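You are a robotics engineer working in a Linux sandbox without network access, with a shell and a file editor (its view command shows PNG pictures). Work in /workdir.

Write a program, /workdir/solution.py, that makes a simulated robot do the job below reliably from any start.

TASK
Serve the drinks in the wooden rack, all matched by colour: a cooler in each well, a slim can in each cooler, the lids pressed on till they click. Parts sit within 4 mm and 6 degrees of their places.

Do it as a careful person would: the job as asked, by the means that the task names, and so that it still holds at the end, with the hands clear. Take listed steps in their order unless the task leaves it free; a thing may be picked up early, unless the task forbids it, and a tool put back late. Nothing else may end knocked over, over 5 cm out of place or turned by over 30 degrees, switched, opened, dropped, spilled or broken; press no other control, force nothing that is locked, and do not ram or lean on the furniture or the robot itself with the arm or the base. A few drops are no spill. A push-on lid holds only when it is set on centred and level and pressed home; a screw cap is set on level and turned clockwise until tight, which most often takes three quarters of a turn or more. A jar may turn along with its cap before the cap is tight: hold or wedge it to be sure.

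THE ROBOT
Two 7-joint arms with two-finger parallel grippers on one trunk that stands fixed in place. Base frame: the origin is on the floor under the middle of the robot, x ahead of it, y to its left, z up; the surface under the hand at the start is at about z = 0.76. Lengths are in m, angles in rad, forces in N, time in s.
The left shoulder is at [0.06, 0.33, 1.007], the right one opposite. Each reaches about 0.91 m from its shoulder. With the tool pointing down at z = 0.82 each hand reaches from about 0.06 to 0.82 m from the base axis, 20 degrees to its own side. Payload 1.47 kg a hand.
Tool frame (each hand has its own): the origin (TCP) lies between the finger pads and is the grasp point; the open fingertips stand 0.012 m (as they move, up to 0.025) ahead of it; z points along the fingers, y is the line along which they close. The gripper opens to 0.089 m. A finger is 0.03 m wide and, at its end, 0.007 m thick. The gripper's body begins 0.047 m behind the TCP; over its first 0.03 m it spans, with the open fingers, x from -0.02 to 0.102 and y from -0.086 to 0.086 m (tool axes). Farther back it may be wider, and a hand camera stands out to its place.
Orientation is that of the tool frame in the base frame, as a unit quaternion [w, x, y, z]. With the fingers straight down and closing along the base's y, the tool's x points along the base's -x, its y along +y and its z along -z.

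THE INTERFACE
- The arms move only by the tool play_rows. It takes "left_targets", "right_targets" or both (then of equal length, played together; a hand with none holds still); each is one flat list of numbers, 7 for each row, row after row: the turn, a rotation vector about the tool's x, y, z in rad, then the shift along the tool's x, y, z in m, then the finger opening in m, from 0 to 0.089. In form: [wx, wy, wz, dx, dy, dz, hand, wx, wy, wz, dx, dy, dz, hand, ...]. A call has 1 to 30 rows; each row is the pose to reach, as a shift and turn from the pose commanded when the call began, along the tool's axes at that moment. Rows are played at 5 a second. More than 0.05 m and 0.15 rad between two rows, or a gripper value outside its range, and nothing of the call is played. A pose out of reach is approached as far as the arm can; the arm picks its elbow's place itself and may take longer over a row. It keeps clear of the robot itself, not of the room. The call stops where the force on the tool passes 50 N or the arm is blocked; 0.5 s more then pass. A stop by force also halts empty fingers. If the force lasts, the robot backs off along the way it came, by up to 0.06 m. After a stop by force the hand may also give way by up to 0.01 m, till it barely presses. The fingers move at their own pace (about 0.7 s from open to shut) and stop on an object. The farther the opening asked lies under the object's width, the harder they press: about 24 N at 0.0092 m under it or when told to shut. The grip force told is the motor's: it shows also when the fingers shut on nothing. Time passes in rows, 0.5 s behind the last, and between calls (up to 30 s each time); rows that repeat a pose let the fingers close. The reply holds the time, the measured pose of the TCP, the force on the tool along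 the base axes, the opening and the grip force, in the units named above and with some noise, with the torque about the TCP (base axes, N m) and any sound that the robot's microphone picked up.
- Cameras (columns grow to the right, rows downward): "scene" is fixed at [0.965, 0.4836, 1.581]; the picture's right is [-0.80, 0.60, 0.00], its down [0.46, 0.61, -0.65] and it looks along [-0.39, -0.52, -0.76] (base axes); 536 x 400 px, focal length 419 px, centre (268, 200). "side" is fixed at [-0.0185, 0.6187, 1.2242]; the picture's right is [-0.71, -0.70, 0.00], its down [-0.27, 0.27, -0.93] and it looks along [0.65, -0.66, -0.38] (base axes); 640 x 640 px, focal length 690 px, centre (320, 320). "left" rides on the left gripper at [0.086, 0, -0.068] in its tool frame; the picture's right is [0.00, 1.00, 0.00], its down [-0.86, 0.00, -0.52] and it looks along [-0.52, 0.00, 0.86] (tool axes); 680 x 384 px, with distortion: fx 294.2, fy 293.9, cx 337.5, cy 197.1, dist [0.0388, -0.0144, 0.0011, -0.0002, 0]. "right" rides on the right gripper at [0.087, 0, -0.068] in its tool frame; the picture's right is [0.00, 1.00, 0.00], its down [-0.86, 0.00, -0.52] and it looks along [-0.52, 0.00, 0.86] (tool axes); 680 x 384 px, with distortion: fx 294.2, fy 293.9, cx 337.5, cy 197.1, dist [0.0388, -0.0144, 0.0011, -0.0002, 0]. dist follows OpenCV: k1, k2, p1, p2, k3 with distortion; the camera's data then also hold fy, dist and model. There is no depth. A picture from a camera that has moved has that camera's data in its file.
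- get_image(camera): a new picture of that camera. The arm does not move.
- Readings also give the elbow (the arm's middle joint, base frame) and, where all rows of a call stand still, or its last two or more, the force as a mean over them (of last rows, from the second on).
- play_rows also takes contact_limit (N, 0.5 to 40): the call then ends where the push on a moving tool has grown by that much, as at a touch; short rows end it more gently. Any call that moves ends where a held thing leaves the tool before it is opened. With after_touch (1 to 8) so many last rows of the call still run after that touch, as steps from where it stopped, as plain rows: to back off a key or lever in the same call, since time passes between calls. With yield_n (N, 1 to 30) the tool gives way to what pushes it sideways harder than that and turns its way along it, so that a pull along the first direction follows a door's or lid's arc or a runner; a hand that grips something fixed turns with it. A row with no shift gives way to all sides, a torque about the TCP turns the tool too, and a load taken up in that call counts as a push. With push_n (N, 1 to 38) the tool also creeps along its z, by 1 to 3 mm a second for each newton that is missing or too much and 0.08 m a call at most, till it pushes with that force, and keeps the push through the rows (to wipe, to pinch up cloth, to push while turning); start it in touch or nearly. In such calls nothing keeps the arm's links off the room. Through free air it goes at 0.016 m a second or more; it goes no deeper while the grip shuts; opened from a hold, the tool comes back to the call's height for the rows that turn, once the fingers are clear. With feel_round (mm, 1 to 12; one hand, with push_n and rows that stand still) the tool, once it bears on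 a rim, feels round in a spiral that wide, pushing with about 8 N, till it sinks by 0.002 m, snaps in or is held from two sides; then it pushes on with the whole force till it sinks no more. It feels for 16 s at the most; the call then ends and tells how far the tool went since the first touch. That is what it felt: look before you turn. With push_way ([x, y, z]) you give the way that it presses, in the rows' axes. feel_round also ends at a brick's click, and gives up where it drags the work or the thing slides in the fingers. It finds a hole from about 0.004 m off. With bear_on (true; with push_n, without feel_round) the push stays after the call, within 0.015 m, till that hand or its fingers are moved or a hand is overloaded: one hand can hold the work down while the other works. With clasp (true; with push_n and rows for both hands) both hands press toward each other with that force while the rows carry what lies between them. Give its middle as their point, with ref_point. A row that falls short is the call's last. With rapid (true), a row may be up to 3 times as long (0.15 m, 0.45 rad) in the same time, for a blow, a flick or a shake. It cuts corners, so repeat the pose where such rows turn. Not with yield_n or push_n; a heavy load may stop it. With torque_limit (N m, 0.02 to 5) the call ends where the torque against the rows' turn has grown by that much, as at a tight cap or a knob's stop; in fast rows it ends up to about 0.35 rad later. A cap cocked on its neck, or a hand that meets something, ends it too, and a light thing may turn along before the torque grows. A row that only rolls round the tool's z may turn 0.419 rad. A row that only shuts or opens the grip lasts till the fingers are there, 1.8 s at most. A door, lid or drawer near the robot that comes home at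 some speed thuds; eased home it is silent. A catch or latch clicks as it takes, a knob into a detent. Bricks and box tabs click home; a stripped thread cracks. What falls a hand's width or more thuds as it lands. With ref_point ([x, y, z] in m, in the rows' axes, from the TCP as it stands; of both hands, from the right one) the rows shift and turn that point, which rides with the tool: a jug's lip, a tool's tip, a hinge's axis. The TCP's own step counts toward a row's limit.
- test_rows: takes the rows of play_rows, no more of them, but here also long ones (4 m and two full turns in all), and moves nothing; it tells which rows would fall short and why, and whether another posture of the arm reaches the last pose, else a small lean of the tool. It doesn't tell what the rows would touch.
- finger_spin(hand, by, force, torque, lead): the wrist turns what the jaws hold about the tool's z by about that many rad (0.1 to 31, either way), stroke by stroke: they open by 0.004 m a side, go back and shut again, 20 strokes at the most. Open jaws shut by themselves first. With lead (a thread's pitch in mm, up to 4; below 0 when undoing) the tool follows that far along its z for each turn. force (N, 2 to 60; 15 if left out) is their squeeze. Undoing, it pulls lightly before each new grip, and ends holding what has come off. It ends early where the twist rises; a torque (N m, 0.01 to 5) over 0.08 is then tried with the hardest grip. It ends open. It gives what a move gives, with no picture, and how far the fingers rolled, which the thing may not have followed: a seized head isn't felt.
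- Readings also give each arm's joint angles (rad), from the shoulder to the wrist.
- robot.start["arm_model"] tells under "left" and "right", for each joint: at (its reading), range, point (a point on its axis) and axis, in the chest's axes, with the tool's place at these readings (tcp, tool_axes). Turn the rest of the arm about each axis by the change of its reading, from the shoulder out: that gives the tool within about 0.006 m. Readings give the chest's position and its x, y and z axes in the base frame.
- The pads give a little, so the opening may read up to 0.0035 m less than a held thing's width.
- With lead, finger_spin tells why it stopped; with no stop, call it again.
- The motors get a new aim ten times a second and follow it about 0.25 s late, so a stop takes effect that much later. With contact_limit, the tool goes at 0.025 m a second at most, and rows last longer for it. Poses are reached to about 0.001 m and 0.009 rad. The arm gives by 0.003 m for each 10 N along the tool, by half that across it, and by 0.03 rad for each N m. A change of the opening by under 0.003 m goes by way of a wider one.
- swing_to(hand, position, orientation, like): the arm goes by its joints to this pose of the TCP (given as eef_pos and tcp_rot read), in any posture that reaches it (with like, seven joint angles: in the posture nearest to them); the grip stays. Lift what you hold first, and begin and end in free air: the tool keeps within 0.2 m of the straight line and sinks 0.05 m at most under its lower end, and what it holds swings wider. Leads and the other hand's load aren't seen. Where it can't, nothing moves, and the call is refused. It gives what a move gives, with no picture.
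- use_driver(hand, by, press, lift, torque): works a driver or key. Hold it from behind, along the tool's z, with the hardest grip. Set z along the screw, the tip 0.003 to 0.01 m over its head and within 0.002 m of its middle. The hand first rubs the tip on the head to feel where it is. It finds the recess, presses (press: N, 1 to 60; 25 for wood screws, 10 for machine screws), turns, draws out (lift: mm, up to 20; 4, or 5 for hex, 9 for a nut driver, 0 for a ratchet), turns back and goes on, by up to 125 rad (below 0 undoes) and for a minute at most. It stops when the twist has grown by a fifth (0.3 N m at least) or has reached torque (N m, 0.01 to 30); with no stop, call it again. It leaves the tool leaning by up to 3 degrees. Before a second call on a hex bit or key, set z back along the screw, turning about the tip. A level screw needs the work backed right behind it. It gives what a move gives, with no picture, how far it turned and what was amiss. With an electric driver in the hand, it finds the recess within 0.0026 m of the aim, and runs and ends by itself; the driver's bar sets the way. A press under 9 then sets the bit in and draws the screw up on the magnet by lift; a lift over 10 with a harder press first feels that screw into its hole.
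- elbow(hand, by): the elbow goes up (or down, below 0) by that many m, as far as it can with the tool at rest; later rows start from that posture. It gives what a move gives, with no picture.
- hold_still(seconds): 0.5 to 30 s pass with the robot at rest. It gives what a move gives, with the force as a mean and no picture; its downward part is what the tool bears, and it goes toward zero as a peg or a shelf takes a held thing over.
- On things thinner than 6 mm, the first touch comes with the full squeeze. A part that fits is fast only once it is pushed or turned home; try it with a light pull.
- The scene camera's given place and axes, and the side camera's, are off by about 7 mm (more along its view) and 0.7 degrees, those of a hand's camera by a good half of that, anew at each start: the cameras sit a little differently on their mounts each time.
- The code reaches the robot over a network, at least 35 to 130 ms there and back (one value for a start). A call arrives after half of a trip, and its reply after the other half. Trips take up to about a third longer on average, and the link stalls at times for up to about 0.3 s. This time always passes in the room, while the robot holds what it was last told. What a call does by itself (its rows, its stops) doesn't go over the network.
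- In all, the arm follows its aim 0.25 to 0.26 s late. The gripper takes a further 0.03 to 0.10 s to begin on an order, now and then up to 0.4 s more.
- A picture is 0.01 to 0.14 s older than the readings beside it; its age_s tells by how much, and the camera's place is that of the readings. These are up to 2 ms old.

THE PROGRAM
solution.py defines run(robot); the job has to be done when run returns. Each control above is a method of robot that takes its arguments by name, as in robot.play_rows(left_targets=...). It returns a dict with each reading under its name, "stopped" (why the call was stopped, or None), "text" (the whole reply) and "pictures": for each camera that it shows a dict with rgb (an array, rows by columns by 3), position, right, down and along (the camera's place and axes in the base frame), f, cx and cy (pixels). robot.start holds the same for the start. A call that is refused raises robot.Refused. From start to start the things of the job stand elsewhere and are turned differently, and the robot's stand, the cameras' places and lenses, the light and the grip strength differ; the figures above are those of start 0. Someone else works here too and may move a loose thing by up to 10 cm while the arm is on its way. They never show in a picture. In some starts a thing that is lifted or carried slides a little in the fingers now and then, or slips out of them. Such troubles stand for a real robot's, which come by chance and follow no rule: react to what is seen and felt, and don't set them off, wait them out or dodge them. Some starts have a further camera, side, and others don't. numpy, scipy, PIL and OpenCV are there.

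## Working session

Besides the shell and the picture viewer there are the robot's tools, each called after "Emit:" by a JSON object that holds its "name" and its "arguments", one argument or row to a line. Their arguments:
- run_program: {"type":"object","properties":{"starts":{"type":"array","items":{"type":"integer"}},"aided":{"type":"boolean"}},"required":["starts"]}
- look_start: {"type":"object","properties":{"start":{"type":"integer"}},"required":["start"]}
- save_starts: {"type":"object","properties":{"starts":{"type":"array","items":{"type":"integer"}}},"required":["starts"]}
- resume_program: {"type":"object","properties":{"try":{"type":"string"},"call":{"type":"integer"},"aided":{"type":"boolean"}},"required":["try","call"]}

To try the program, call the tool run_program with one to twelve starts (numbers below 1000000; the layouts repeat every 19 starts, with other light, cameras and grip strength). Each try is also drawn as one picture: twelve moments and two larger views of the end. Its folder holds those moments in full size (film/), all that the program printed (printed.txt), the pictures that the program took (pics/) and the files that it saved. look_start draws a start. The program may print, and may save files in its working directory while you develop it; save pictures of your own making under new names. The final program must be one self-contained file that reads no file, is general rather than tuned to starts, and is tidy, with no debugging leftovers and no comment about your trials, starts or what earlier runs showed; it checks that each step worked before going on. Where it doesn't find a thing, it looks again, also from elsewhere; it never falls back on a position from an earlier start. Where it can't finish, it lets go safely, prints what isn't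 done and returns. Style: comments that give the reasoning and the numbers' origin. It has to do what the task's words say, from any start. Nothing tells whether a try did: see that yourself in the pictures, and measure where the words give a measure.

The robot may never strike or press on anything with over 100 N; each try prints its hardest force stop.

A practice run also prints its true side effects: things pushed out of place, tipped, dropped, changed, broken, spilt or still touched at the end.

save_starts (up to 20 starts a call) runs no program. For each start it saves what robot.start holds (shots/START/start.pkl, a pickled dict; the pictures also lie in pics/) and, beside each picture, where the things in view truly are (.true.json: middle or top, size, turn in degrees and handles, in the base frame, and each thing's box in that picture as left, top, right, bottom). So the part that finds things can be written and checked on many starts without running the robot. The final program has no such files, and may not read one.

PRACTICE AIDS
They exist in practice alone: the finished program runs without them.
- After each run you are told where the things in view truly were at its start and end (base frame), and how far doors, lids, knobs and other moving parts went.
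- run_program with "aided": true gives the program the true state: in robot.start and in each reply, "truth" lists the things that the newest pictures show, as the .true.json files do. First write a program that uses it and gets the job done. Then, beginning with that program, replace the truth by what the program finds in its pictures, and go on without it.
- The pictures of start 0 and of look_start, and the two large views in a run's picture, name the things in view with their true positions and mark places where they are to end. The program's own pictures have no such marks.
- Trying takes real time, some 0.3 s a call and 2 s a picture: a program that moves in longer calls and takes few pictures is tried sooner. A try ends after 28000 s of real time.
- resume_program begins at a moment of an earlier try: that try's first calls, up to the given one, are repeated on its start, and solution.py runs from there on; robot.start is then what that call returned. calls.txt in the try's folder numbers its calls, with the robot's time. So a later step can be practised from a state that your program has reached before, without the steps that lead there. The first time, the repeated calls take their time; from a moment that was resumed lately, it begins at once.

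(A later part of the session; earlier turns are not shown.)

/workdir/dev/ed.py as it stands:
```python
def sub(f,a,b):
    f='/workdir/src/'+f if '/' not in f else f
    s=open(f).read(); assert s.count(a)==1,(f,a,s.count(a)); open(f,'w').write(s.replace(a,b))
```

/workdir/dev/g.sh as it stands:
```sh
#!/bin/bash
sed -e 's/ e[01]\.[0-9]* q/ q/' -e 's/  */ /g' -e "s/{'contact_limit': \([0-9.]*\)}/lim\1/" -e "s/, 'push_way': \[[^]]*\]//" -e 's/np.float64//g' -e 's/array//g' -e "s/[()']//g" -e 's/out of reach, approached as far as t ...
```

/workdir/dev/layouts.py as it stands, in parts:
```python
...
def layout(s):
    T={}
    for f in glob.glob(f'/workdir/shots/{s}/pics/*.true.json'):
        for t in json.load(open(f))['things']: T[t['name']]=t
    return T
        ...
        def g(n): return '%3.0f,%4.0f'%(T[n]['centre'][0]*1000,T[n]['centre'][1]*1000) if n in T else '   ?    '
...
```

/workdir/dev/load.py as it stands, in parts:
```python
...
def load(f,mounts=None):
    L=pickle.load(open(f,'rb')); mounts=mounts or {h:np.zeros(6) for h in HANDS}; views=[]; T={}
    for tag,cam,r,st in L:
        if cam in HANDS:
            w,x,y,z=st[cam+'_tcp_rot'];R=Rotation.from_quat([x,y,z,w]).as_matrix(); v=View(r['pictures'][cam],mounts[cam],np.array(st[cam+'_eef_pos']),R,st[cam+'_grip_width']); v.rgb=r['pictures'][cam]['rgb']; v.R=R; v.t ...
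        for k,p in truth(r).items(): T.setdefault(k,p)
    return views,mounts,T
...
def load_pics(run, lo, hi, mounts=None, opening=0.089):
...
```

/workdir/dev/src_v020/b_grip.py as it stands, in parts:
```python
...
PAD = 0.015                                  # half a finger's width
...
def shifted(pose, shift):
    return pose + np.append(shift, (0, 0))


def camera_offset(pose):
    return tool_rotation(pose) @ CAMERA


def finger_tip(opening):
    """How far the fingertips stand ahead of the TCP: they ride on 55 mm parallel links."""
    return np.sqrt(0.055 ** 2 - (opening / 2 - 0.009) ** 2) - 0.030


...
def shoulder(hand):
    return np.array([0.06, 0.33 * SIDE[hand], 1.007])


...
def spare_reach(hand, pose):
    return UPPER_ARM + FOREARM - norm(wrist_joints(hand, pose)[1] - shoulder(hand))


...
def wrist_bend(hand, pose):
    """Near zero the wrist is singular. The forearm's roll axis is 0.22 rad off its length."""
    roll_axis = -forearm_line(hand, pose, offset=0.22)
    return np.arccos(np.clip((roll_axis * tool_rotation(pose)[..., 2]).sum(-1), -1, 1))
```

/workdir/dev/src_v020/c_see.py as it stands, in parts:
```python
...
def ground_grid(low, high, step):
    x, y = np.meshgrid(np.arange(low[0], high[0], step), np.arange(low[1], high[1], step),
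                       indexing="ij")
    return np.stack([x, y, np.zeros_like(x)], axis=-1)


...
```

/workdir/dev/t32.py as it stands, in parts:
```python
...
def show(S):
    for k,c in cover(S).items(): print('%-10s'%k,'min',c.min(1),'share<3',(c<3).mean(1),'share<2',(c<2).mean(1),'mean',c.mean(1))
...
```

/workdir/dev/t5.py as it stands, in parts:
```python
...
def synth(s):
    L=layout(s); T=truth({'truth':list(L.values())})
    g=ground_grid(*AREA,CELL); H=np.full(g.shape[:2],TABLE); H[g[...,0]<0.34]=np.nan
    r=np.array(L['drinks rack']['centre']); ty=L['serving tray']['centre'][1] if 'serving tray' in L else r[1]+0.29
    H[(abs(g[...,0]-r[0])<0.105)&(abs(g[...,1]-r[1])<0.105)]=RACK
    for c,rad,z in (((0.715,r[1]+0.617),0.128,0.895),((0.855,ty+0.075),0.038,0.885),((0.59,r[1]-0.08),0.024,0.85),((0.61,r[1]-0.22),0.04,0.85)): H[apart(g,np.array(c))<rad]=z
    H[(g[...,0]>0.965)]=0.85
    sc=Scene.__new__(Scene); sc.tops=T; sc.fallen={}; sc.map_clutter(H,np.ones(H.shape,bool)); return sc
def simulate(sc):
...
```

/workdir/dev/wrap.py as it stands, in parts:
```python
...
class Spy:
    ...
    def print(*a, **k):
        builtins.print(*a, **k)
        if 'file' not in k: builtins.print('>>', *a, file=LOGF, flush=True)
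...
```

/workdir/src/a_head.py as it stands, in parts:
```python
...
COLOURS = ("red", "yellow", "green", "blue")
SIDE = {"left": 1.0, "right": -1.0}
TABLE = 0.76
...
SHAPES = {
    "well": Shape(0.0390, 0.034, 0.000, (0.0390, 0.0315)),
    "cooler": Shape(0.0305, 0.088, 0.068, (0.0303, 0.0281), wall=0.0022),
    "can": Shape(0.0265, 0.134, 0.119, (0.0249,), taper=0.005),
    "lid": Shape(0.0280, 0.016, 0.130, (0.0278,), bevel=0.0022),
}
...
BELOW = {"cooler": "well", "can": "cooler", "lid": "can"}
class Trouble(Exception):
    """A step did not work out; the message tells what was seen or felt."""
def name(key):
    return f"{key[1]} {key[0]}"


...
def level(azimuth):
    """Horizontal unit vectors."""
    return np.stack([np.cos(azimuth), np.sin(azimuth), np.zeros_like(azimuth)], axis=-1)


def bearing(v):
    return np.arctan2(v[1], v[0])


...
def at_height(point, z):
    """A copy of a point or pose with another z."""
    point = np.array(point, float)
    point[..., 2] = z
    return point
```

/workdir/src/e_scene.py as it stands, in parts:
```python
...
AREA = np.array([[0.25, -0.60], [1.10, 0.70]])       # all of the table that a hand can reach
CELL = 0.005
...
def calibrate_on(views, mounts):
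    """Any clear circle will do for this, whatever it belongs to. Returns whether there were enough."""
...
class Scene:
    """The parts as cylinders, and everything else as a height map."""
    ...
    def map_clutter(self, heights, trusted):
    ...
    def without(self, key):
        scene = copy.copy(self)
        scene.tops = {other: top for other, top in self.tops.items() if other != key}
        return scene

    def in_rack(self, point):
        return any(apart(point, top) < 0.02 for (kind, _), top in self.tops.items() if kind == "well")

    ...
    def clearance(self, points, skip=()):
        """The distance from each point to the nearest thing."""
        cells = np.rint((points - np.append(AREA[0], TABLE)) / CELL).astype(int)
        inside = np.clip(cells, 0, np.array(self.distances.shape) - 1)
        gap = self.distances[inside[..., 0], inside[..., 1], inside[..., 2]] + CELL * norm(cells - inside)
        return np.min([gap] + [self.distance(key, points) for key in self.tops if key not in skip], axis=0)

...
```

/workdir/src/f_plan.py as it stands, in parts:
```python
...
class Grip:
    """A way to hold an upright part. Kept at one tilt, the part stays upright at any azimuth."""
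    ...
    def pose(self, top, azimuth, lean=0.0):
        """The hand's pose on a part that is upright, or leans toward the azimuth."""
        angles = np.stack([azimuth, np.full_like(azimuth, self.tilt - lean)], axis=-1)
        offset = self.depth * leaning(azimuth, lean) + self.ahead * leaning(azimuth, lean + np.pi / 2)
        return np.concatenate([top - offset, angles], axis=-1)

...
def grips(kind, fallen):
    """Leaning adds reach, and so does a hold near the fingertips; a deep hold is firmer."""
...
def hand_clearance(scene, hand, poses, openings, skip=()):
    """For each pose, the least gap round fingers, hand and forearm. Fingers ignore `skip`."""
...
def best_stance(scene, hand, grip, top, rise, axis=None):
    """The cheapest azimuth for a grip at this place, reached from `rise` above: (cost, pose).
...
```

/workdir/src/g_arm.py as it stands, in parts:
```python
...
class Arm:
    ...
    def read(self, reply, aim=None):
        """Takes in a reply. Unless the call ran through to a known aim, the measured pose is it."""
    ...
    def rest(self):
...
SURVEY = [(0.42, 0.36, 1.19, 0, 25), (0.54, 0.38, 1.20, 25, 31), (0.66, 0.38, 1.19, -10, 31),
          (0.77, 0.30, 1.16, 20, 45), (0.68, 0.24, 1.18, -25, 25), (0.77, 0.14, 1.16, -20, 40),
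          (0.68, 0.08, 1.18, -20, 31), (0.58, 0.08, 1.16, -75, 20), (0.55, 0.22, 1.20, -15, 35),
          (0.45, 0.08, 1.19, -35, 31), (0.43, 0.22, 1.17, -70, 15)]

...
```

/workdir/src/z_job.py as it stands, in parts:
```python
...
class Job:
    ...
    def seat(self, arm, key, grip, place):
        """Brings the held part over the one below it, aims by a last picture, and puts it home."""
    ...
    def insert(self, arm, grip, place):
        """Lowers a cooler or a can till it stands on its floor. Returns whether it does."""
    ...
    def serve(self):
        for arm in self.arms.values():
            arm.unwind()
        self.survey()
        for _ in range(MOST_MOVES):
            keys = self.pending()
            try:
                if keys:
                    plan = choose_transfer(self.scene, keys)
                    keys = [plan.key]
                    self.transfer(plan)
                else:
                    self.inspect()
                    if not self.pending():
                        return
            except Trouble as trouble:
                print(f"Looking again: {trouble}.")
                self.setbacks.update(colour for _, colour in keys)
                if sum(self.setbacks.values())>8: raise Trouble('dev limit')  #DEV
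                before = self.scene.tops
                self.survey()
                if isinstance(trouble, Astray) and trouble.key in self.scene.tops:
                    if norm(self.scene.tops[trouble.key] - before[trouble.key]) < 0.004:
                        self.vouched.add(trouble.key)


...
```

```bash
cd /workdir; python3 - <<'E'
import sys; sys.path.insert(0,'/workdir/dev')
from t32 import *
for spec in ((0.62,0.04,1.22,0,40),(0.62,0.04,1.22,-5,42),(0.63,0.05,1.22,-10,42),(0.64,0.15,1.22,-10,44)):
    x,y,z,az,t=spec; pose=np.array([x,y,z,*np.radians([az,t])]); pose=shifted(pose,-camera_offset(pose))
    print(spec,'reach',spare_reach('left',pose),'bend',wrist_bend('left',pose)); show(SURVEY+[spec])
for spec in SURVEY:
    x,y,z,az,t=spec; pose=np.array([x,y,z,*np.radians([az,t])]); pose=shifted(pose,-camera_offset(pose))
    print(spec,'reach %.3f'%spare_reach('left',pose),'bend %.2f'%wrist_bend('left',pose))
E
```

```text
(0.62, 0.04, 1.22, 0, 40) reach 0.1642774655158853 bend 0.7507855976891994
rack lids  min [4 4 2 4] share<3 [0.   0.   0.01 0.  ] share<2 [0. 0. 0. 0.] mean [6.69 6.88 5.74 7.11]
cans       min [3 4 2 5] share<3 [0. 0. 0. 0.] share<2 [0. 0. 0. 0.] mean [ 8.22  9.31  7.23 10.14]
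coolers    min [4 2 4 2] share<3 [0.   0.   0.   0.01] share<2 [0. 0. 0. 0.] mean [8.99 9.31 8.3  9.83]
lids       min [5 5 5 7] share<3 [0. 0. 0. 0.] share<2 [0. 0. 0. 0.] mean [11.23 11.21 11.14 12.5 ]
spots      min [3 5 3 6] share<3 [0. 0. 0. 0.] share<2 [0. 0. 0. 0.] mean [ 6.22  8.32  4.92 10.23]
(0.62, 0.04, 1.22, -5, 42) reach 0.17679682113536133 bend 0.6409371968502126
rack lids  min [4 4 2 4] share<3 [0.   0.   0.01 0.  ] share<2 [0. 0. 0. 0.] mean [6.75 6.88 5.77 7.14]
cans       min [3 4 2 5] share<3 [0. 0. 0. 0.] share<2 [0. 0. 0. 0.] mean [ 8.17  9.26  7.17 10.11]
coolers    min [3 3 4 3] share<3 [0. 0. 0. 0.] share<2 [0. 0. 0. 0.] mean [8.94 9.33 8.25 9.87]
lids       min [5 5 5 7] share<3 [0. 0. 0. 0.] share<2 [0. 0. 0. 0.] mean [11.19 11.18 11.07 12.46]
spots      min [3 5 3 6] share<3 [0. 0. 0. 0.] share<2 [0. 0. 0. 0.] mean [ 6.08  8.14  4.92 10.03]
(0.63, 0.05, 1.22, -10, 42) reach 0.18036303039463475 bend 0.5612163812503697
rack lids  min [4 4 2 3] share<3 [0.   0.   0.01 0.  ] share<2 [0. 0. 0. 0.] mean [6.76 6.88 5.77 7.11]
cans       min [4 4 2 5] share<3 [0. 0. 0. 0.] share<2 [0. 0. 0. 0.] mean [ 8.15  9.22  7.14 10.11]
coolers    min [3 3 3 3] share<3 [0. 0. 0. 0.] share<2 [0. 0. 0. 0.] mean [8.89 9.27 8.22 9.85]
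lids       min [5 4 5 7] share<3 [0. 0. 0. 0.] share<2 [0. 0. 0. 0.] mean [11.13 11.14 11.03 12.42]
spots      min [3 5 3 6] share<3 [0. 0. 0. 0.] share<2 [0. 0. 0. 0.] mean [6.02 8.   4.92 9.85]
(0.64, 0.15, 1.22, -10, 44) reach 0.21547489958655303 bend 0.41512906250301523
rack lids  min [3 4 2 3] share<3 [0.   0.   0.01 0.  ] share<2 [0. 0. 0. 0.] mean [6.45 6.75 5.59 6.97]
cans       min [3 4 2 5] share<3 [0. 0. 0. 0.] share<2 [0. 0. 0. 0.] mean [ 8.06  9.12  6.99 10.17]
coolers    min [3 3 4 3] share<3 [0. 0. 0. 0.] share<2 [0. 0. 0. 0.] mean [8.79 9.11 8.16 9.84]
lids       min [5 4 5 6] share<3 [0. 0. 0. 0.] share<2 [0. 0. 0. 0.] mean [10.93 10.97 10.79 12.36]
spots      min [3 5 3 6] share<3 [0. 0. 0. 0.] share<2 [0. 0. 0. 0.] mean [6.01 7.67 4.92 9.38]
(0.42, 0.36, 1.19, 0, 25) reach 0.339 bend 1.10
(0.54, 0.38, 1.2, 25, 31) reach 0.275 bend 0.84
(0.66, 0.38, 1.19, -10, 31) reach 0.194 bend 0.74
(0.77, 0.3, 1.16, 20, 45) reach 0.137 bend 0.51
(0.68, 0.24, 1.18, -25, 25) reach 0.158 bend 0.89
(0.77, 0.14, 1.16, -20, 40) reach 0.119 bend 0.46
(0.68, 0.08, 1.18, -20, 31) reach 0.149 bend 0.69
(0.58, 0.08, 1.16, -75, 20) reach 0.144 bend 1.17
(0.55, 0.22, 1.2, -15, 35) reach 0.286 bend 0.63
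(0.45, 0.08, 1.19, -35, 31) reach 0.306 bend 0.75
(0.43, 0.22, 1.17, -70, 15) reach 0.254 bend 1.35
```

```bash
cd /workdir/dev; python3 - <<'E'
from ed import sub
sub('g_arm.py','''          (0.68, 0.08, 1.18, -20, 31), (0.58, 0.08, 1.16, -75, 20), (0.55, 0.22, 1.20, -15, 35),
          (0.45, 0.08, 1.19, -35, 31), (0.43, 0.22, 1.17, -70, 15)]''','''          (0.68, 0.08, 1.18, -20, 31), (0.62, 0.04, 1.22, -5, 42), (0.58, 0.08, 1.16, -75, 20),
          (0.55, 0.22, 1.20, -15, 35), (0.45, 0.08, 1.19, -35, 31), (0.43, 0.22, 1.17, -70, 15)]''')
sub('z_job.py',">8: raise Trouble('dev limit')",">16: raise Trouble('dev limit')")
E
cd ..; bash dev/build.sh; grep DROP runs/020_start300/log.txt runs/020_start305/log.txt | cut -c1-250
```

```text
1551 solution.py
runs/020_start300/log.txt:DROP blue cooler 12 17 foot [ 724.1 -173.9  829.5] -> blue cooler [ 730. -131.  838.] tilt 0 pic 25
runs/020_start300/log.txt:DROP green cooler 13 23 foot [678.6 124.8 944.6] -> green cooler [669. 180. 809.] tilt 0 pic 35
runs/020_start300/log.txt:DROP red cooler 18 28 foot [616.7  70.8 944.6] -> red cooler [614.  63. 809.] tilt 0 pic 40
runs/020_start300/log.txt:DROP yellow cooler 4 27 foot [747.  114.3 869.4] -> yellow cooler [747. 116. 809.] tilt 0 pic 50
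runs/020_start300/log.txt:DROP blue can 15 24 foot [ 639.8 -147.   912.4] -> blue can [ 251. -113.   45.] tilt 110 pic 76
runs/020_start300/log.txt:DROP green can 20 25 foot [ 734.  -104.   947.7] -> green can [591. -69. 804.] tilt 108 pic 81
runs/020_start300/log.txt:DROP yellow can 11 29 foot [581.6 128.3 947.6] -> yellow can [663. 114. 792.] tilt 90 pic 86
runs/020_start305/log.txt:DROP blue cooler 10 17 foot [ 731.5 -127.4  840.1] -> blue cooler [737. -83. 838.] tilt 0 pic 25
runs/020_start305/log.txt:DROP green cooler 15 23 foot [694.3  71.6 944.5] -> yellow cooler [759. 106. 809.] tilt 0; green cooler [602. 321. 798.] tilt 87; green lid [550. 298. 773.] tilt 0; blue lid [659. 305. 773.] tilt 0 pic 35
runs/020_start305/log.txt:DROP red cooler 18 28 foot [604.9   6.8 944.7] -> red cooler [620.  69. 809.] tilt 0 pic 40
runs/020_start305/log.txt:DROP yellow cooler 5 19 foot [744.6  77.7 823.6] -> yellow cooler [752.  95. 809.] tilt 0 pic 45
runs/020_start305/log.txt:DROP blue can 15 26 foot [696.3 -38.2 912.2] -> blue can [711.  85. 792.] tilt 90 pic 72
runs/020_start305/log.txt:DROP yellow can 14 25 foot [513.4 -87.9 912.9] -> yellow can [ 512. -158.  787.] tilt 90 pic 77
```

Emit:
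{"name": "resume_program", "arguments": {
  "try": "runs/020_start300",
  "call": 261,
  "aided": true
}}

```text
start 300: the program ran to its end; ended at 1882 s after 626 calls; force stops 0; side effects: drinks blue can on the floor; drinks red cooler was dropped, not set down; drinks yellow can was dropped, not set down; drinks blue can was dropped, not set down; drinks green can was dropped, not set down; drinks green cooler was dropped, not set down; picture: runs/036_start300/film.png
truly, at the start (base frame, m): drinks rack middle [0.745, -0.13, 0.777], turned -90.0 degrees; red can cooler middle [0.563, 0.278, 0.809], turned 117.0 degrees; slim red can middle [0.655, 0.025, 0.832], turned -110.0 degrees; yellow can cooler middle [0.747, 0.115, 0.809], turned -90.0 degrees; slim yellow can middle [0.578, 0.141, 0.832], turned -171.0 degrees; green can cooler middle [0.655, 0.205, 0.809], turned -90.0 degrees; slim green can middle [0.562, 0.043, 0.832], turned 18.0 degrees; blue can cooler middle [0.747, 0.025, 0.809], turned -90.0 degrees; slim blue can middle [0.655, 0.115, 0.832], turned -68.0 degrees; red can lid middle [0.747, 0.205, 0.773], turned -90.0 degrees; yellow can lid middle [0.747, 0.295, 0.773], turned -90.0 degrees; green can lid middle [0.541, 0.43, 0.768], turned 113.0 degrees; blue can lid middle [0.655, 0.295, 0.773], turned -90.0 degrees; salt shaker middle [0.59, -0.21, 0.804], turned -90.0 degrees; serving tray middle [0.655, 0.16, 0.764], turned -90.0 degrees; tumbler middle [0.61, -0.35, 0.806], turned -90.0 degrees
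truly, at the end (base frame, m): drinks rack middle [0.745, -0.13, 0.777], turned -90.0 degrees; red can cooler middle [0.697, -0.083, 0.818], turned 78.0 degrees; slim red can middle [0.697, -0.084, 0.846], turned -105.0 degrees; yellow can cooler middle [0.697, -0.179, 0.818], turned -13.0 degrees; slim yellow can middle [0.697, -0.179, 0.846], turned 83.0 degrees; green can cooler middle [0.794, -0.082, 0.818], turned -49.0 degrees; slim green can middle [0.794, -0.082, 0.846], turned -159.0 degrees; blue can cooler middle [0.794, -0.179, 0.818], turned -158.0 degrees; slim blue can middle [0.251, -0.141, 0.035], turned -7.0 degrees; red can lid middle [0.697, -0.084, 0.916], turned -135.0 degrees; yellow can lid middle [0.697, -0.179, 0.916], turned -163.0 degrees; green can lid middle [0.794, -0.082, 0.916], turned 72.0 degrees; blue can lid middle [0.655, 0.295, 0.773], turned -90.0 degrees; tumbler middle [0.61, -0.35, 0.806], turned -90.0 degrees; salt shaker middle [0.59, -0.21, 0.804], turned -90.0 degrees
truly, parts that move: orange can ring pull turns from 0 (shut) to 100 (open) degrees: -0 at the start, -0 to -0 on the way, -0 at the end; cassette slot flap turns from 0 (shut) to 90 (open) degrees: -0 at the start, -0 to -0 on the way, -0 at the end; key lock switch slides from 0 (shut) to 7 (open) mm: 0 at the start, 0 to 0 on the way, 0 at the end
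Looking again: the red cooler does not show where it should be.
Looking again: the green can does not show where it should be.
Looking again: no picture shows the blue can.
Looking again: no picture shows the blue can.
Looking again: no picture shows the blue can.
Looking again: no picture shows the blue can.
Looking again: no picture shows the blue can.
Looking again: no picture shows the blue can.
Not in place: blue can, blue lid.
```

```bash
cd /workdir; bash dev/g.sh 036_start300 | grep -E "^fallen|^found|^pick|^>>" | cut -c1-200 | head -40; bash dev/g.sh 036_start300 | grep -A16 -E "^pick can.*tilt (60|68|76|84)" | cut -c1-220
```

```text
fallen can, yellow 0.37 [665.7 112.9] [160.2 81.1] [0.12, 1.00]
fallen can, green 0.35 [590.2 -69.5] [170.9 101.4] [1.00, 0.13]
found 15 [can, yellow, [ 65. , -23.6, -34.8], can, green, [-65.7, 9.9, -70. ]]
pick cooler, red left tilt 20 cost 2.7 True
>> Looking again: the red cooler does not show where it should be.
fallen can, yellow 0.39 [665.8 112.4] [161.3 82.6] [0.13, 1.00]
fallen can, green 0.36 [590.1 -69.1] [173.8 101. ] [1.00, 0.12]
found 15 [can, yellow, [ 65.8, -22.8, -34.7], can, green, [-66.3, 7. , -70. ]]
pick cooler, red left tilt 20 cost 2.6 True
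pick can, red right tilt 10 cost 0.7 True
pick can, green right tilt 68 cost 7.1 False
>> Looking again: the green can does not show where it should be.
fallen can, yellow 0.44 [672.3 111.1] [160.5 87.8] [0.03, 1.00]
found 15 [can, yellow, [ 72.4, -25.3, -34.5]]
pick can, green right tilt 28 cost 1.5 True
pick can, yellow left tilt 84 cost 15.8 False
pick can, yellow right tilt 10 cost 0.9 True
>> Looking again: no picture shows the blue can.
found 15 []
>> Looking again: no picture shows the blue can.
found 15 []
>> Looking again: no picture shows the blue can.
found 15 []
>> Looking again: no picture shows the blue can.
found 15 []
>> Looking again: no picture shows the blue can.
found 15 []
>> Looking again: no picture shows the blue can.
found 15 []
pick lid, red left tilt 23 cost 2.6 True
pick lid, green left tilt 37 cost 7.7 True
pick lid, yellow left tilt 30 cost 6.1 True
>> Not in place: blue can, blue lid.
pick can, green right tilt 68 cost 7.1 False
147 R 17 t860 [597.5 -89.6 978. ] az112 t-10.7 F [-0.1 -0.2 -0.5] g67.5/0 q[-0. 0.5 0.7 1.4 -0.5 1.4 -1.2] 
148 R 16 t864 [557.2 -65.1 974.1] az174 t-33.1 F [ 0.8 -1. 0. ] g67.5/0 q[-0.2 0.1 0.8 2.1 -0.7 0.6 -1.9] 
149 R 17 t870 [557.9 -65.1 842.1] az174 t-32.9 F [ 0.5 0.4 -0.5] g67.5/0 q[-0.1 0.4 0.6 2.1 -1.3 0.6 -1.4] lim5 [green can rel [-33.4 1.3 27.9] tilt 108]
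150 R 6 t872 [557.9 -65.4 802. ] az174 t-32.9 F [-0.4 0.2 -0.6] g67.5/0 q[-0. 0.5 0.6 2.1 -1.5 0.6 -1.3] lim5 [green can rel [-33.4 1. 68. ] tilt 108]
151 R 1 t873 [557.9 -65.4 802.1] az174 t-32.9 F [-0.4 -0.6 0.3] g51.7/21 q[-0. 0.5 0.6 2.1 -1.5 0.6 -1.3] [green can rel [-33.3 -0. 68.9] tilt 108]
152 R 29 t880 [ 531.4 -46.3 1063.7] az121 t-18.9 F [ 0.6 -0.1 -2.9] g51.7/21 q[ 0. 0.4 0.8 1.4 -0.6 1.6 -1.2] [green can rel [-33.2 0.4 59.3] tilt 94]
153 R 28 t886 [ 464.3 1.9 1063.9] az-14 t17.1 F [-0.3 0.9 -2.7] g51.7/21 q[ 0.1 0. 0.7 1.8 -0.3 1.2 1.1] [green can rel [-22.9 -0.3 42.1] tilt 58]
154 R 15 t889 [ 464.5 1.9 1094.5] az-14 t68.1 F [-0.2 0.7 -2.6] g51.7/21 q[-0. -0.2 1. 2.2 -1.2 1. 1.9] [green can rel [ 4.6 0.2 33.5] tilt 7]
155 R 28 t899 [463.7 1.3 873.5] az-14 t68.1 F [-0.6 -0.6 -3. ] g51.7/21 q[ 0.2 0.5 1. 2.3 -1.8 1.4 2.5] lim3 [green can rel [ 5.5 -0. 33.5] tilt 7]
156 R 10 t901 [463.5 2.2 862.7] az-14 t68.2 F [-1.1 -0.4 -0.2] g51.7/21 q[ 0.2 0.5 0.9 2.3 -1.8 1.5 2.5] lim3 TOUCH [green can rel [ 5.6 0.1 33.3] tilt 7]
157 R 1 t902 [463.6 2.2 862.7] az-14 t68.2 F [-0.1 0.3 0.1] g66.9/0 q[ 0.2 0.5 0.9 2.3 -1.8 1.5 2.5] [green can rel [-2.5 -0.8 31.3] tilt 0]
158 R 13 t905 [464.5 1.7 926.7] az-14 t68.2 F [ 0. 0. -0.1] g66.9/0 q[ 0.1 0.3 1. 2.3 -1.7 1.3 2.4] lim8 [green can rel [ -4.4 -0.8 -32.7] tilt 0]
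159 R 7 t907 [475.9 -1.9 974.5] az-14 t54.5 F [ 1.1 0.4 -0.2] g66.9/0 q[-0.1 0.1 1.1 2.2 -1.3 1. 2. ] 
160 pic 60 right
measure can, green None
161 R 0 t908 [475.8 -1.9 974.4] az-14 t54.5 F [-1. 0.3 -0.2] g66.9/0 q[-0.1 0.1 1.1 2.2 -1.3 1. 2. ] {seconds: 1.0} 
--
pick can, yellow left tilt 84 cost 15.8 False
232 L 21 t1057 [665.6 114.1 973.4] az-19 t-8.1 F [-1.2 -0.4 -0.6] g66.9/0 q[ 0.3 0.9 -0. 0.7 0. 1.7 0. ] 
233 L 18 t1063 [688.4 105.6 837.5] az-20 t-8.1 F [ 0.6 -0.1 0.5] g66.9/0 q[ 0.3 1. -0. 0.8 0. 1.4 -0. ] lim5 [yellow can rel [-26.7 -0.7 21.5] tilt 90]
234 L 6 t1065 [688.6 105.8 797.5] az-20 t-8.1 F [-0.2 0.4 -0.1] g66.9/0 q[ 0.3 1.1 -0. 0.9 0. 1.3 -0. ] lim5 [yellow can rel [-26.9 -0.9 61.5] tilt 90]
235 L 1 t1067 [688.5 105.7 797.2] az-20 t-8.1 F [-0.1 -0.8 -0.3] g52.1/21 q[ 0.3 1.1 -0. 0.9 0. 1.3 -0. ] [yellow can rel [-27.1 0.1 60.8] tilt 90]
236 L 17 t1070 [ 630.2 118.3 1064.2] az-23 t-7.2 F [-0.4 -1. -3.7] g52.1/21 q[ 0.4 0.8 0. 0.6 -0. 1.9 -0. ] [yellow can rel [-27.4 0.1 60.8] tilt 89]
237 L 16 t1074 [ 500.8 -43.4 1063.9] az-93 t16.9 F [ 0.4 0. -2.8] g52.1/21 q[ 0.3 0.2 0.3 1.6 0.2 1.2 -1. ] [yellow can rel [-22.4 -0.1 50.1] tilt 65]
238 L 18 t1078 [ 500.8 -43.4 1093.5] az-93 t83.9 F [ 0.4 0.1 -2.3] g52.1/21 q[ 0.1 0.1 0.3 2.1 1.6 1.3 -2.2] [yellow can rel [ 6.6 -0.4 40.5] tilt 2]
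239 L 30 t1088 [500.5 -44.1 859.1] az-93 t83.9 F [-0.6 -0.5 -3.2] g52.1/21 q[ 0.1 0.6 0.2 2. 1.7 1.3 -2.7] lim3 [yellow can rel [ 6.9 -0.1 39.9] tilt 2]
240 L 10 t1090 [500.4 -44.3 854.4] az-93 t83.9 F [ 0.1 0.4 -0.3] g52.1/21 q[ 0.1 0.6 0.2 2. 1.7 1.3 -2.7] lim3 TOUCH [yellow can rel [ 6.7 -0. 40.6] tilt 2]
241 L 1 t1091 [500.5 -44.3 854.4] az-93 t84.3 F [-0.1 0.2 -0.5] g66.5/0 q[ 0.1 0.6 0.2 2. 1.7 1.3 -2.7] [yellow can rel [ 9.7 0.1 39.6] tilt 0]
242 L 15 t1094 [499.6 -44.2 925.6] az-93 t84.0 F [0.5 0.4 0.8] g66.5/0 q[ 0.1 0.4 0.2 2.1 1.7 1.3 -2.6] lim8 [yellow can rel [ 9.8 0.9 -31.6] tilt 0]
243 L 10 t1097 [499.8 -55. 974.7] az-93 t54.7 F [ 0.2 -0.5 -0.9] g66.5/0 q[ 0.3 0.2 0.2 2. 1.2 0.9 -2. ] 
244 pic 90 left
measure can, yellow moved, [-0.3, -3.5], err, [-0.3, 0.5], size -1.5 sup 0.95
245 L 24 t1103 [ 361.7 380.4 1141.3] az-0 t17.1 F [0.1 0.5 0.9] g66.5/0 q[-0.5 -0.8 0.2 2.3 0.2 1.4 -0.4] 
pick can, yellow right tilt 10 cost 0.9 True
```

```bash
cd /workdir; nproc; free -g | head -2; cat dev/t5.py; cat dev/layouts.py | head -40; for i in 6 7 8 9 10 11 12 13 14 15 16 17 18 20 21 22 23; do echo "--- t$i: $(wc -l < dev/t$i.py) $(grep -c random dev/t$i.py) $(grep -m2 -E 'choose_transfer|plan_transfer|best_stance' dev/t$i.py | cut -c1-120)"; done
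```

```text
2
               total        used        free      shared  buff/cache   available
Mem:               3           0           3           0           0           3
from load import *
from layouts import layout
def synth(s):
    L=layout(s); T=truth({'truth':list(L.values())})
    g=ground_grid(*AREA,CELL); H=np.full(g.shape[:2],TABLE); H[g[...,0]<0.34]=np.nan
    r=np.array(L['drinks rack']['centre']); ty=L['serving tray']['centre'][1] if 'serving tray' in L else r[1]+0.29
    H[(abs(g[...,0]-r[0])<0.105)&(abs(g[...,1]-r[1])<0.105)]=RACK
    for c,rad,z in (((0.715,r[1]+0.617),0.128,0.895),((0.855,ty+0.075),0.038,0.885),((0.59,r[1]-0.08),0.024,0.85),((0.61,r[1]-0.22),0.04,0.85)): H[apart(g,np.array(c))<rad]=z
    H[(g[...,0]>0.965)]=0.85
    sc=Scene.__new__(Scene); sc.tops=T; sc.fallen={}; sc.map_clutter(H,np.ones(H.shape,bool)); return sc
def simulate(sc):
    out=[]
    for kind in BELOW:
        while True:
            keys=[(kind,c) for c in COLOURS if not sc.is_placed(kind,c)]
            if not keys: break
            t=time.time(); p=choose_transfer(sc,keys)
            gap=hand_clearance(sc,p.hand,p.pick[None],(p.grip.width,p.grip.opening),[p.key])[0]
            s=f"{p.key[1][0]}{p.key[0][:2]}:{p.hand[0].upper()}{np.degrees(p.grip.tilt):.0f}"
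            if p.cost>7 or gap<0.009: s+=f"(c{p.cost:.0f} g{gap*1000:.0f} a{p.grip.ahead*1000:.0f} d{p.grip.depth*1000:.0f} r{spare_reach(p.hand,p.pick)*1000:.0f})"
            if not p.to_seat: s+='>%.2f,%.2f'%tuple(p.place[:2])
            out.append(s); sc.tops[p.key]=p.grip.top(p.place)
            if len(out)>24: return out
    return out
if __name__=='__main__':
  for s in (map(int,sys.argv[1:]) if sys.argv[1:] else range(19)):
    t=time.time()
    try: print(s,' '.join(simulate(synth(s))),'%.0fs'%(time.time()-t))
    except Trouble as e: print(s,e)
import pickle, json, glob, numpy as np
def layout(s):
    T={}
    for f in glob.glob(f'/workdir/shots/{s}/pics/*.true.json'):
        for t in json.load(open(f))['things']: T[t['name']]=t
    return T
if __name__=='__main__':
    for s in range(19):
        T=layout(s)
        def g(n): return '%3.0f,%4.0f'%(T[n]['centre'][0]*1000,T[n]['centre'][1]*1000) if n in T else '   ?    '
        print('%2d'%s,'R',g('drinks rack') if 'drinks rack' in T else [k for k in T if 'rack' in k],'|',' '.join(g(f'{c} can cooler') for c in ('red','yellow','green','blue')),'|',' '.join(g(f'slim {c} can') for c in ('red','yellow','green','blue')),'|',' '.join(g(f'{c} can lid') for c in ('red','yellow','green','blue')))
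    print(set(k for s in range(19) for k in layout(s)))
    print(layout(0)['slim red can'])
--- t6: 9 0     p=choose_transfer(sc,[('cooler',c) for c in COLOURS])
--- t7: 11 0 
--- t8: 18 0 
--- t9: 15 0 
--- t10: 11 0 
--- t11: 8 0 
--- t12: 21 0 
--- t13: 15 0 
--- t14: 12 0 
--- t15: 4 0     p=choose_transfer(sc,[('cooler','blue')]); print(a,p.key,p.hand,p.grip,p.cost,p.pick,p.place)
--- t16: 15 0 
--- t17: 26 0 
--- t18: 9 0 
--- t20: 15 0 
--- t21: 18 0 
--- t22: 11 0 
--- t23: 58 1 
```

```bash
cd /workdir; python3 dev/layouts.py | cut -c1-200 | head -21; python3 - <<'E'
import sys; sys.path.insert(0,'/workdir/dev')
from layouts import *
for s in (0,3,4,15):
    L=layout(s); print(s,[(k,v['centre'][:2],v.get('size')) for k,v in L.items() if not any(c in k for c in ('red','green','blue','yellow'))])
E
```

```text
 0 R 736,-138 | 549, 213 733, 122 641, 213 732,  32 | 640,  33 556, 106 545, -49 641, 123 | 733, 212 733, 302 549, 303 641, 303
 1 R 745,-130 | 563, 205 747, 115 655, 205 747,  25 | 590, -57 563, 115 563,  25 655, 115 | 747, 205 747, 295 563, 295 655, 295
 2 R 735,-188 | 535, 157 847,  43 627, 157 720,  22 | 625, -23 534,  67 533, -22 626,  67 | 719, 156 720, 246 536, 247 628, 247
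 3 R 739,-232 | 540, 116 721,  21 632, 114 887,  12 | 627, -66 537,  26 535, -64 629,  24 | 724, 111 726, 201 542, 206 634, 204
 4 R 734, -23 | 557, 317 742, 229 649, 318 743, 139 | 651, 138 558, 227 546, 124 650, 228 | 741, 319 740, 409 556, 407 648, 408
 5 R 755,-188 | 546, 167 730,  76 638, 166 846,  12 | 677, -20 540,  93 546, -13 638,  76 | 730, 166 730, 256 546, 257 638, 256
 6 R 742,-235 | 563, 105 863,   0 644, 105 747, -75 | 655, -75 563,  15 563, -75 655,  15 | 733, 122 747, 195 563, 195 644, 195
 7 R 728,-188 | 563, 155 747,  65 655, 155 874, -17 | 655, -25 582,  61 545, -39 655,  65 | 747, 155 747, 245 563, 245 655, 245
 8 R 745,-230 | 546, 109 733,  25 638, 112 736, -65 | 644, -68 549,  19 557,-157 641,  22 | 732, 120 727, 205 543, 199 635, 202
 9 R 745,-180 | 563, 155 747,  65 646, 153 747, -25 | 655, -25 563,  65 563, -25 655,  65 | 747, 155 747, 245 534, 329 655, 245
10 R 755,-237 | 540, 108 723,  16 632, 107 722, -74 | 630, -73 539,  18 539,-141 647,  17 | 724, 106 734, 186 531, 186 633, 197
11 R 742,-186 | 563, 155 747,  65 655, 155 858,  -6 | 655, -25 563,  65 563, -25 648,  73 | 747, 155 747, 245 579, 253 655, 245
12 R 745,-180 | 574, 143 747,  65 655, 155 859, -13 | 655, -25 563,  65 563, -25 664,  57 | 747, 155 747, 245 582, 251 672, 247
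13 R 745,-182 | 552, 163 843, -15 644, 162 733, -20 | 615,  -4 550,  73 531, -27 678,  84 | 719, 171 737, 250 553, 253 658, 248
14 R 749,-184 | 549, 168 731,  74 641, 166 881, -15 | 667, -29 547,  78 577,-101 639,  76 | 733, 164 734, 254 551, 258 661, 255
15 R 745,-130 | 563, 278 747, 115 655, 205 747,  25 | 655,  25 578, 141 562,  43 655, 115 | 747, 205 747, 295 541, 430 655, 295
16 R 743,-184 | 549, 162 733,  72 641, 162 733, -18 | 641, -18 541,  58 556, -25 641,  72 | 733, 162 733, 252 549, 252 641, 252
17 R 745,-130 | 563, 205 747, 115 655, 205 877,  25 | 655,  25 563, 115 545,  14 655, 115 | 747, 205 747, 295 552, 299 655, 295
18 R 745,-130 | 548, 214 863,  43 640, 214 733,  34 | 641,  34 549, 124 549,  34 619, 111 | 732, 214 732, 304 555, 286 640, 304
{'green can lid', 'popcorn bowl', 'tumbler', 'slim green can', 'serving tray', 'slim yellow can', 'slim blue can', 'green can cooler', 'slim red can', 'yellow can lid', 'red can lid', 'blue can lid', 
{'name': 'slim red can', 'centre': [0.64, 0.033, 0.832], 'size': [0.053, 0.053, 0.134], 'yaw': -110.0, 'tilt': 0, 'foot_top_z': [0.765, 0.899], 'box': [208, 245, 238, 354]}
0 [('drinks rack', [0.736, -0.138], [0.2, 0.2, 0.034]), ('serving tray', [0.641, 0.168], [0.355, 0.275, 0.009]), ('salt shaker', [0.59, -0.21], [0.042, 0.042, 0.088])]
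3 [('drinks rack', [0.739, -0.232], [0.2, 0.2, 0.034]), ('salt shaker', [0.59, -0.31], [0.042, 0.042, 0.088]), ('serving tray', [0.631, 0.069], [0.355, 0.275, 0.009]), ('tumbler', [0.61, -0.45], [0.08, 0.078, 0.092])]
4 [('drinks rack', [0.734, -0.023], [0.2, 0.2, 0.034]), ('salt shaker', [0.59, -0.11], [0.042, 0.042, 0.088]), ('tumbler', [0.61, -0.25], [0.08, 0.078, 0.092]), ('serving tray', [0.65, 0.273], [0.355, 0.275, 0.009])]
15 [('drinks rack', [0.745, -0.13], [0.2, 0.2, 0.034]), ('salt shaker', [0.59, -0.21], [0.042, 0.042, 0.088]), ('serving tray', [0.655, 0.16], [0.355, 0.275, 0.009]), ('tumbler', [0.61, -0.35], [0.08, 0.078, 0.092])]
```

```bash
cd /workdir; cat > dev/t33.py <<'E'
import sys; sys.path.insert(0,'/workdir/dev')
from t5 import *
# reach map: farthest x at which a lone part can be planned
sc0=synth(0); g=ground_grid(*AREA,CELL)
for kind in BELOW:
    row=[]
    for y in (-0.2,-0.1,0,0.1,0.2,0.3,0.4,0.5):
        sc=Scene.__new__(Scene); sc.tops={}; sc.fallen={}; sc.map_clutter(np.full(g.shape[:2],TABLE),np.ones(g.shape[:2],bool))
        best=0
        for x in np.arange(0.75,1.05,0.005):
            top=np.array([x,y,TABLE+SHAPES[kind].height])
            if not any(np.isfinite(best_stance(sc,h,gr,top,0.04)[0]) for h in SIDE for gr in sorted(grips(kind,False),key=lambda g:-g.tilt)): break
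            best=x
        row.append('%.1f:%.3f'%(y,best))
    print(kind,row)
E
python3 dev/t33.py
cat > dev/t34.py <<'E'
import sys; sys.path.insert(0,'/workdir/dev')
from t5 import *
def shuffle(sc,rng,key,far):
    top=sc.tops[key]; sh=SHAPES[key[0]]; rest=sc.without(key)
    for _ in range(200):
        p=top+rng.uniform(0.02,far)*level(np.array(rng.uniform(0,6.283)))
        if p[0]>(0.89 if key[0]=='cooler' else 0.86 if key[0]=='can' else 0.80) or p[0]<0.46: continue
        if rest.clearance(at_height(p,TABLE+0.012)[None])[0]>sh.radius+0.012: sc.tops[key]=p; return
for seed in range(int(sys.argv[1]),int(sys.argv[2])):
    rng=np.random.default_rng(seed); s=seed%19; sc=synth(s); keys=[k for k in sc.tops if k[0]!='well']; moved=[]
    for i in rng.permutation(len(keys))[:3]: shuffle(sc,rng,keys[i],0.13); moved.append('%s %.0f,%.0f'%(name(keys[i]),*(sc.tops[keys[i]][:2]*1000)))
    t=time.time()
    try: o=simulate(sc); print(seed,'ok',len(o),[x for x in o if '(c' in x and float(x.split('(c')[1].split()[0])>14],'%.0fs'%(time.time()-t),flush=True)
    except Trouble as e: print(seed,'FAIL',e,moved,flush=True)
E
(OMP_NUM_THREADS=1 python3 dev/t34.py 0 57 > /tmp/t34a.txt 2>&1 &); (OMP_NUM_THREADS=1 python3 dev/t34.py 57 114 > /tmp/t34b.txt 2>&1 &); sleep 400; cat /tmp/t34a.txt /tmp/t34b.txt | grep -vE "ok 1[23] \[\]"; cat /tmp/t34?.txt | wc -l
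```

```text
cooler ['-0.2:0.950', '-0.1:0.930', '0.0:0.895', '0.1:0.930', '0.2:0.950', '0.3:0.955', '0.4:0.955', '0.5:0.940']
can ['-0.2:0.950', '-0.1:0.930', '0.0:0.900', '0.1:0.930', '0.2:0.950', '0.3:0.960', '0.4:0.960', '0.5:0.945']
lid ['-0.2:0.905', '-0.1:0.885', '0.0:0.850', '0.1:0.885', '0.2:0.905', '0.3:0.915', '0.4:0.915', '0.5:0.900']
5 ok 13 ['yli:L37(c19 g5 a6 d-13 r89)>0.50,0.00'] 17s
15 ok 14 [] 20s
68 FAIL no hand can get at the yellow lid ['yellow lid 786,273', 'blue can 677,45', 'yellow cooler 762,13']
72 ok 14 [] 22s
45
```

```bash
sleep 570; cat /tmp/t34a.txt /tmp/t34b.txt | grep -vE "ok 1[23] \[\]"; cat /tmp/t34?.txt | wc -l
```

```text
5 ok 13 ['yli:L37(c19 g5 a6 d-13 r89)>0.50,0.00'] 17s
15 ok 14 [] 20s
24 ok 14 [] 43s
33 FAIL no hand can get at the yellow lid ['red lid 752,181', 'red cooler 527,164', 'yellow lid 800,272']
34 ok 14 [] 21s
41 ok 14 [] 17s
49 FAIL no hand can get at the blue cooler ['blue can 667,87', 'green can 464,-79', 'blue cooler 861,107']
51 FAIL no hand can get at the yellow lid ['red can 615,-41', 'yellow lid 780,265', 'red cooler 480,236']
68 FAIL no hand can get at the yellow lid ['yellow lid 786,273', 'blue can 677,45', 'yellow cooler 762,13']
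72 ok 14 [] 22s
81 FAIL no hand can get at the yellow lid ['yellow lid 779,270', 'red can 742,-24', 'green lid 568,323']
88 ok 12 ['yli:L37(c21 g5 a6 d-13 r88)'] 17s
90 ok 14 [] 18s
94 ok 14 [] 20s
101 FAIL no hand can get at the yellow lid ['yellow can 470,32', 'blue lid 662,181', 'yellow lid 785,220']
110 FAIL no hand can get at the yellow lid ['red cooler 495,267', 'yellow lid 792,314', 'blue cooler 789,39']
112 ok 14 [] 14s
114
```

```bash
cd /workdir; cat > dev/t35.py <<'E'
import sys; sys.path.insert(0,'/workdir/dev')
from t5 import *
src=open('/workdir/dev/t34.py').read(); exec(src[src.index('def shuffle'):src.index('for seed')])
def lidgrip(t):
    tip=finger_tip(0.056); t=np.radians(t)
    return Grip('lid',t,max(tip*np.sin(t)-PAD*np.cos(t)+0.005,0),0.013-tip*np.cos(t)-PAD*abs(np.sin(t)),0)
for seed,key in ((33,('lid','yellow')),(51,('lid','yellow')),(68,('lid','yellow')),(81,('lid','yellow')),(101,('lid','yellow')),(110,('lid','yellow')),(49,('cooler','blue'))):
    rng=np.random.default_rng(seed); sc=synth(seed%19); keys=[k for k in sc.tops if k[0]!='well']
    for i in rng.permutation(len(keys))[:3]: shuffle(sc,rng,keys[i],0.13)
    top=sc.tops[key]; sc.tops={k:v for k,v in sc.tops.items() if k==key or k[0]=='well'}
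    print(seed,top,'gap to clutter %.0f'%((sc.without(key).clearance(at_height(top,0.8)[None])[0]-SHAPES[key[0]].radius)*1000))
    G=[lidgrip(t) for t in (-27,-18,0,16,30,37,44,50,56)] if key[0]=='lid' else grips('cooler',False)[::3]
    for hand in SIDE:
        out=[]
        for g in G:
            az=bearing(top-shoulder(hand))+np.radians(np.arange(-155,156,3.75)); P=g.pose(top,az); ok=spare_reach(hand,P)>0.002
            if not ok.any(): continue
            gap=hand_clearance(sc,hand,P[ok],(g.width,g.opening),[key]); i=gap.argmax()
            out.append('%.0f:%.0f@%.0f'%(np.degrees(g.tilt),gap[i]*1000,np.arange(-155,156,3.75)[ok][i]))
        print('   ',hand,*out)
E
python3 dev/t35.py; python3 - <<'E'
import json,glob
for f in glob.glob('/workdir/shots/0/pics/*.true.json'):
    j=json.load(open(f)); print(f,[ (t['name'],t['centre'],t['size']) for t in j['things'] if not any(c in t['name'] for c in ('red','green','blue','yellow'))])
E
```

```text
33 [0.8  0.27 0.78] gap to clutter 28
    left -27:0@-155 -18:0@-155 16:0@-69 30:0@-76 37:0@2 44:0@6 50:5@44 56:10@44
    right
51 [0.78 0.27 0.78] gap to clutter 28
    left -27:0@-155 -18:0@-155 16:0@-84 30:0@-84 37:5@48 44:10@48 50:10@44 56:11@48
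    right
68 [0.79 0.27 0.78] gap to clutter 17
    left -27:0@-155 -18:0@-155 16:0@-80 30:0@-80 37:0@2 44:0@6 50:0@6 56:5@51
    right
81 [0.78 0.27 0.78] gap to clutter 17
    left -27:0@-155 -18:0@-155 0:0@-155 16:0@-88 30:0@-84 37:0@-1 44:0@2 50:0@2 56:5@55
    right
101 [0.78 0.22 0.78] gap to clutter 21
    left -27:0@-155 -18:0@-155 16:0@-76 30:0@-80 37:0@2 44:0@6 50:5@51 56:5@48
    right
110 [0.79 0.31 0.78] gap to clutter 32
    left -27:0@-155 -18:0@-155 16:0@-76 30:0@-80 37:0@-9 44:5@40 50:10@40 56:14@40
    right
49 [0.86 0.11 0.85] gap to clutter 14
    left 35:0@-28 42:0@-39 42:0@-42 47:0@-46 54:0@-50
    right
/workdir/shots/0/pics/000_side.true.json [('drinks rack', [0.736, -0.138, 0.777], [0.2, 0.2, 0.034]), ('serving tray', [0.641, 0.168, 0.764], [0.355, 0.275, 0.009]), ('salt shaker', [0.59, -0.21, 0.804], [0.042, 0.042, 0.088])]
/workdir/shots/0/pics/000_scene.true.json [('drinks rack', [0.736, -0.138, 0.777], [0.2, 0.2, 0.034]), ('serving tray', [0.641, 0.168, 0.764], [0.355, 0.275, 0.009]), ('salt shaker', [0.59, -0.21, 0.804], [0.042, 0.042, 0.088])]
/workdir/shots/0/pics/000_right.true.json [('drinks rack', [0.736, -0.138, 0.777], [0.2, 0.2, 0.034]), ('serving tray', [0.641, 0.168, 0.764], [0.355, 0.275, 0.009]), ('salt shaker', [0.59, -0.21, 0.804], [0.042, 0.042, 0.088])]
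/workdir/shots/0/pics/000_left.true.json [('drinks rack', [0.736, -0.138, 0.777], [0.2, 0.2, 0.034]), ('serving tray', [0.641, 0.168, 0.764], [0.355, 0.275, 0.009]), ('salt shaker', [0.59, -0.21, 0.804], [0.042, 0.042, 0.088])]
```

```bash
cd /workdir; cat > dev/t36.py <<'E'
import sys; sys.path.insert(0,'/workdir/dev')
from load import *
import load; load.say=lambda *a:None
for st in map(int,sys.argv[1:]):
    run=f'031_start{st}'
    ns=sorted(int(os.path.basename(f)[:3]) for f in glob.glob(f'/workdir/runs/{run}/pics/*.png') if not os.path.basename(f).startswith('000'))
    V,M=load_pics(run,ns[0],ns[21]); calibrate_on(V,list(M.values())); sc=Scene(V); print(st,len(sc.tops),flush=True)
    sc.distances=sc.distances.astype(np.float32)
    pickle.dump(sc.__dict__,open(f'/tmp/sc{st}.pkl','wb'))
E
(OMP_NUM_THREADS=1 python3 dev/t36.py 400 401 402 403 404 > /tmp/a.txt 2>&1 &); OMP_NUM_THREADS=1 python3 dev/t36.py 405 406 407 408 409; sleep 5; cat /tmp/a.txt
cat > dev/t37.py <<'E'
import sys; sys.path.insert(0,'/workdir/dev')
from load import *
import load
def scene(st):
    sc=Scene.__new__(Scene); sc.__dict__.update(pickle.load(open(f'/tmp/sc{st}.pkl','rb'))); return sc
def stage(sc,kind):
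    for k in BELOW:
        if k==kind: break
        for c in COLOURS: sc.tops[k,c]=sc.seat(k,c)
    return sc
def pickable(sc,key):
    return any(np.isfinite(best_stance(sc,h,g,sc.tops[key],0.04)[0]) for g in grips(key[0],False) for h in SIDE)
if __name__=='__main__':
  tot=collections.Counter(); bad=collections.Counter()
  for st in map(int,sys.argv[1:]):
    for kind in BELOW:
        for c in COLOURS:
            sc=stage(scene(st),kind); key=(kind,c); top=sc.tops[key]; rest=sc.without(key); fails=[]
            # neighbours can be taken away first
            lone=copy.copy(sc); lone.tops={k:v for k,v in sc.tops.items() if sc.in_rack(v)}
            for d in (0.035,0.06):
                for a in range(0,360,30):
                    p=top+d*level(np.radians(a))
                    if rest.clearance(at_height(p,TABLE+0.012)[None])[0]<SHAPES[kind].radius: continue
                    lone.tops[key]=p; tot[key]+=1
                    if not pickable(lone,key): bad[key]+=1; fails.append('%.0f,%.0f'%tuple(p[:2]*1000))
            if fails: print(st,key,top[:2]*1000,fails,flush=True)
  print({k:(bad[k],tot[k]) for k in tot if bad[k]},sum(bad.values()),sum(tot.values()))
E
OMP_NUM_THREADS=1 python3 dev/t37.py 400 401 402 403 404 405 406 407 408 409
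```

```text
405 16
406 16
407 16
408 16
409 16
400 16
401 16
402 16
403 16
400 ('lid', 'yellow') [747.82 294.02] ['800,324', '778,346']
402 ('cooler', 'blue') [886.49  11.93] ['921,12', '917,29', '904,42', '917,-6', '946,12', '886,72', '916,-40', '938,-18']
403 ('lid', 'yellow') [739.75 408.56] ['800,409', '792,439']
404 ('cooler', 'blue') [846.52  11.11] ['907,11']
405 ('cooler', 'yellow') [862.25   1.25] ['922,1', '914,31', '892,53', '914,-29']
405 ('lid', 'yellow') [746.39 195.91] ['806,196', '798,226']
406 ('cooler', 'blue') [873.02 -15.68] ['908,-16', '903,2', '933,-16', '925,14', '925,-46']
406 ('lid', 'yellow') [745.73 246.17] ['798,276']
407 ('lid', 'yellow') [726.36 204.41] ['778,234']
408 ('lid', 'yellow') [746.49 245.03] ['798,275', '776,297']
409 ('lid', 'yellow') [733.95 186.39] ['764,238']
{('cooler', 'yellow'): (4, 157), ('cooler', 'blue'): (14, 148), ('lid', 'yellow'): (11, 135)} 29 1928
```

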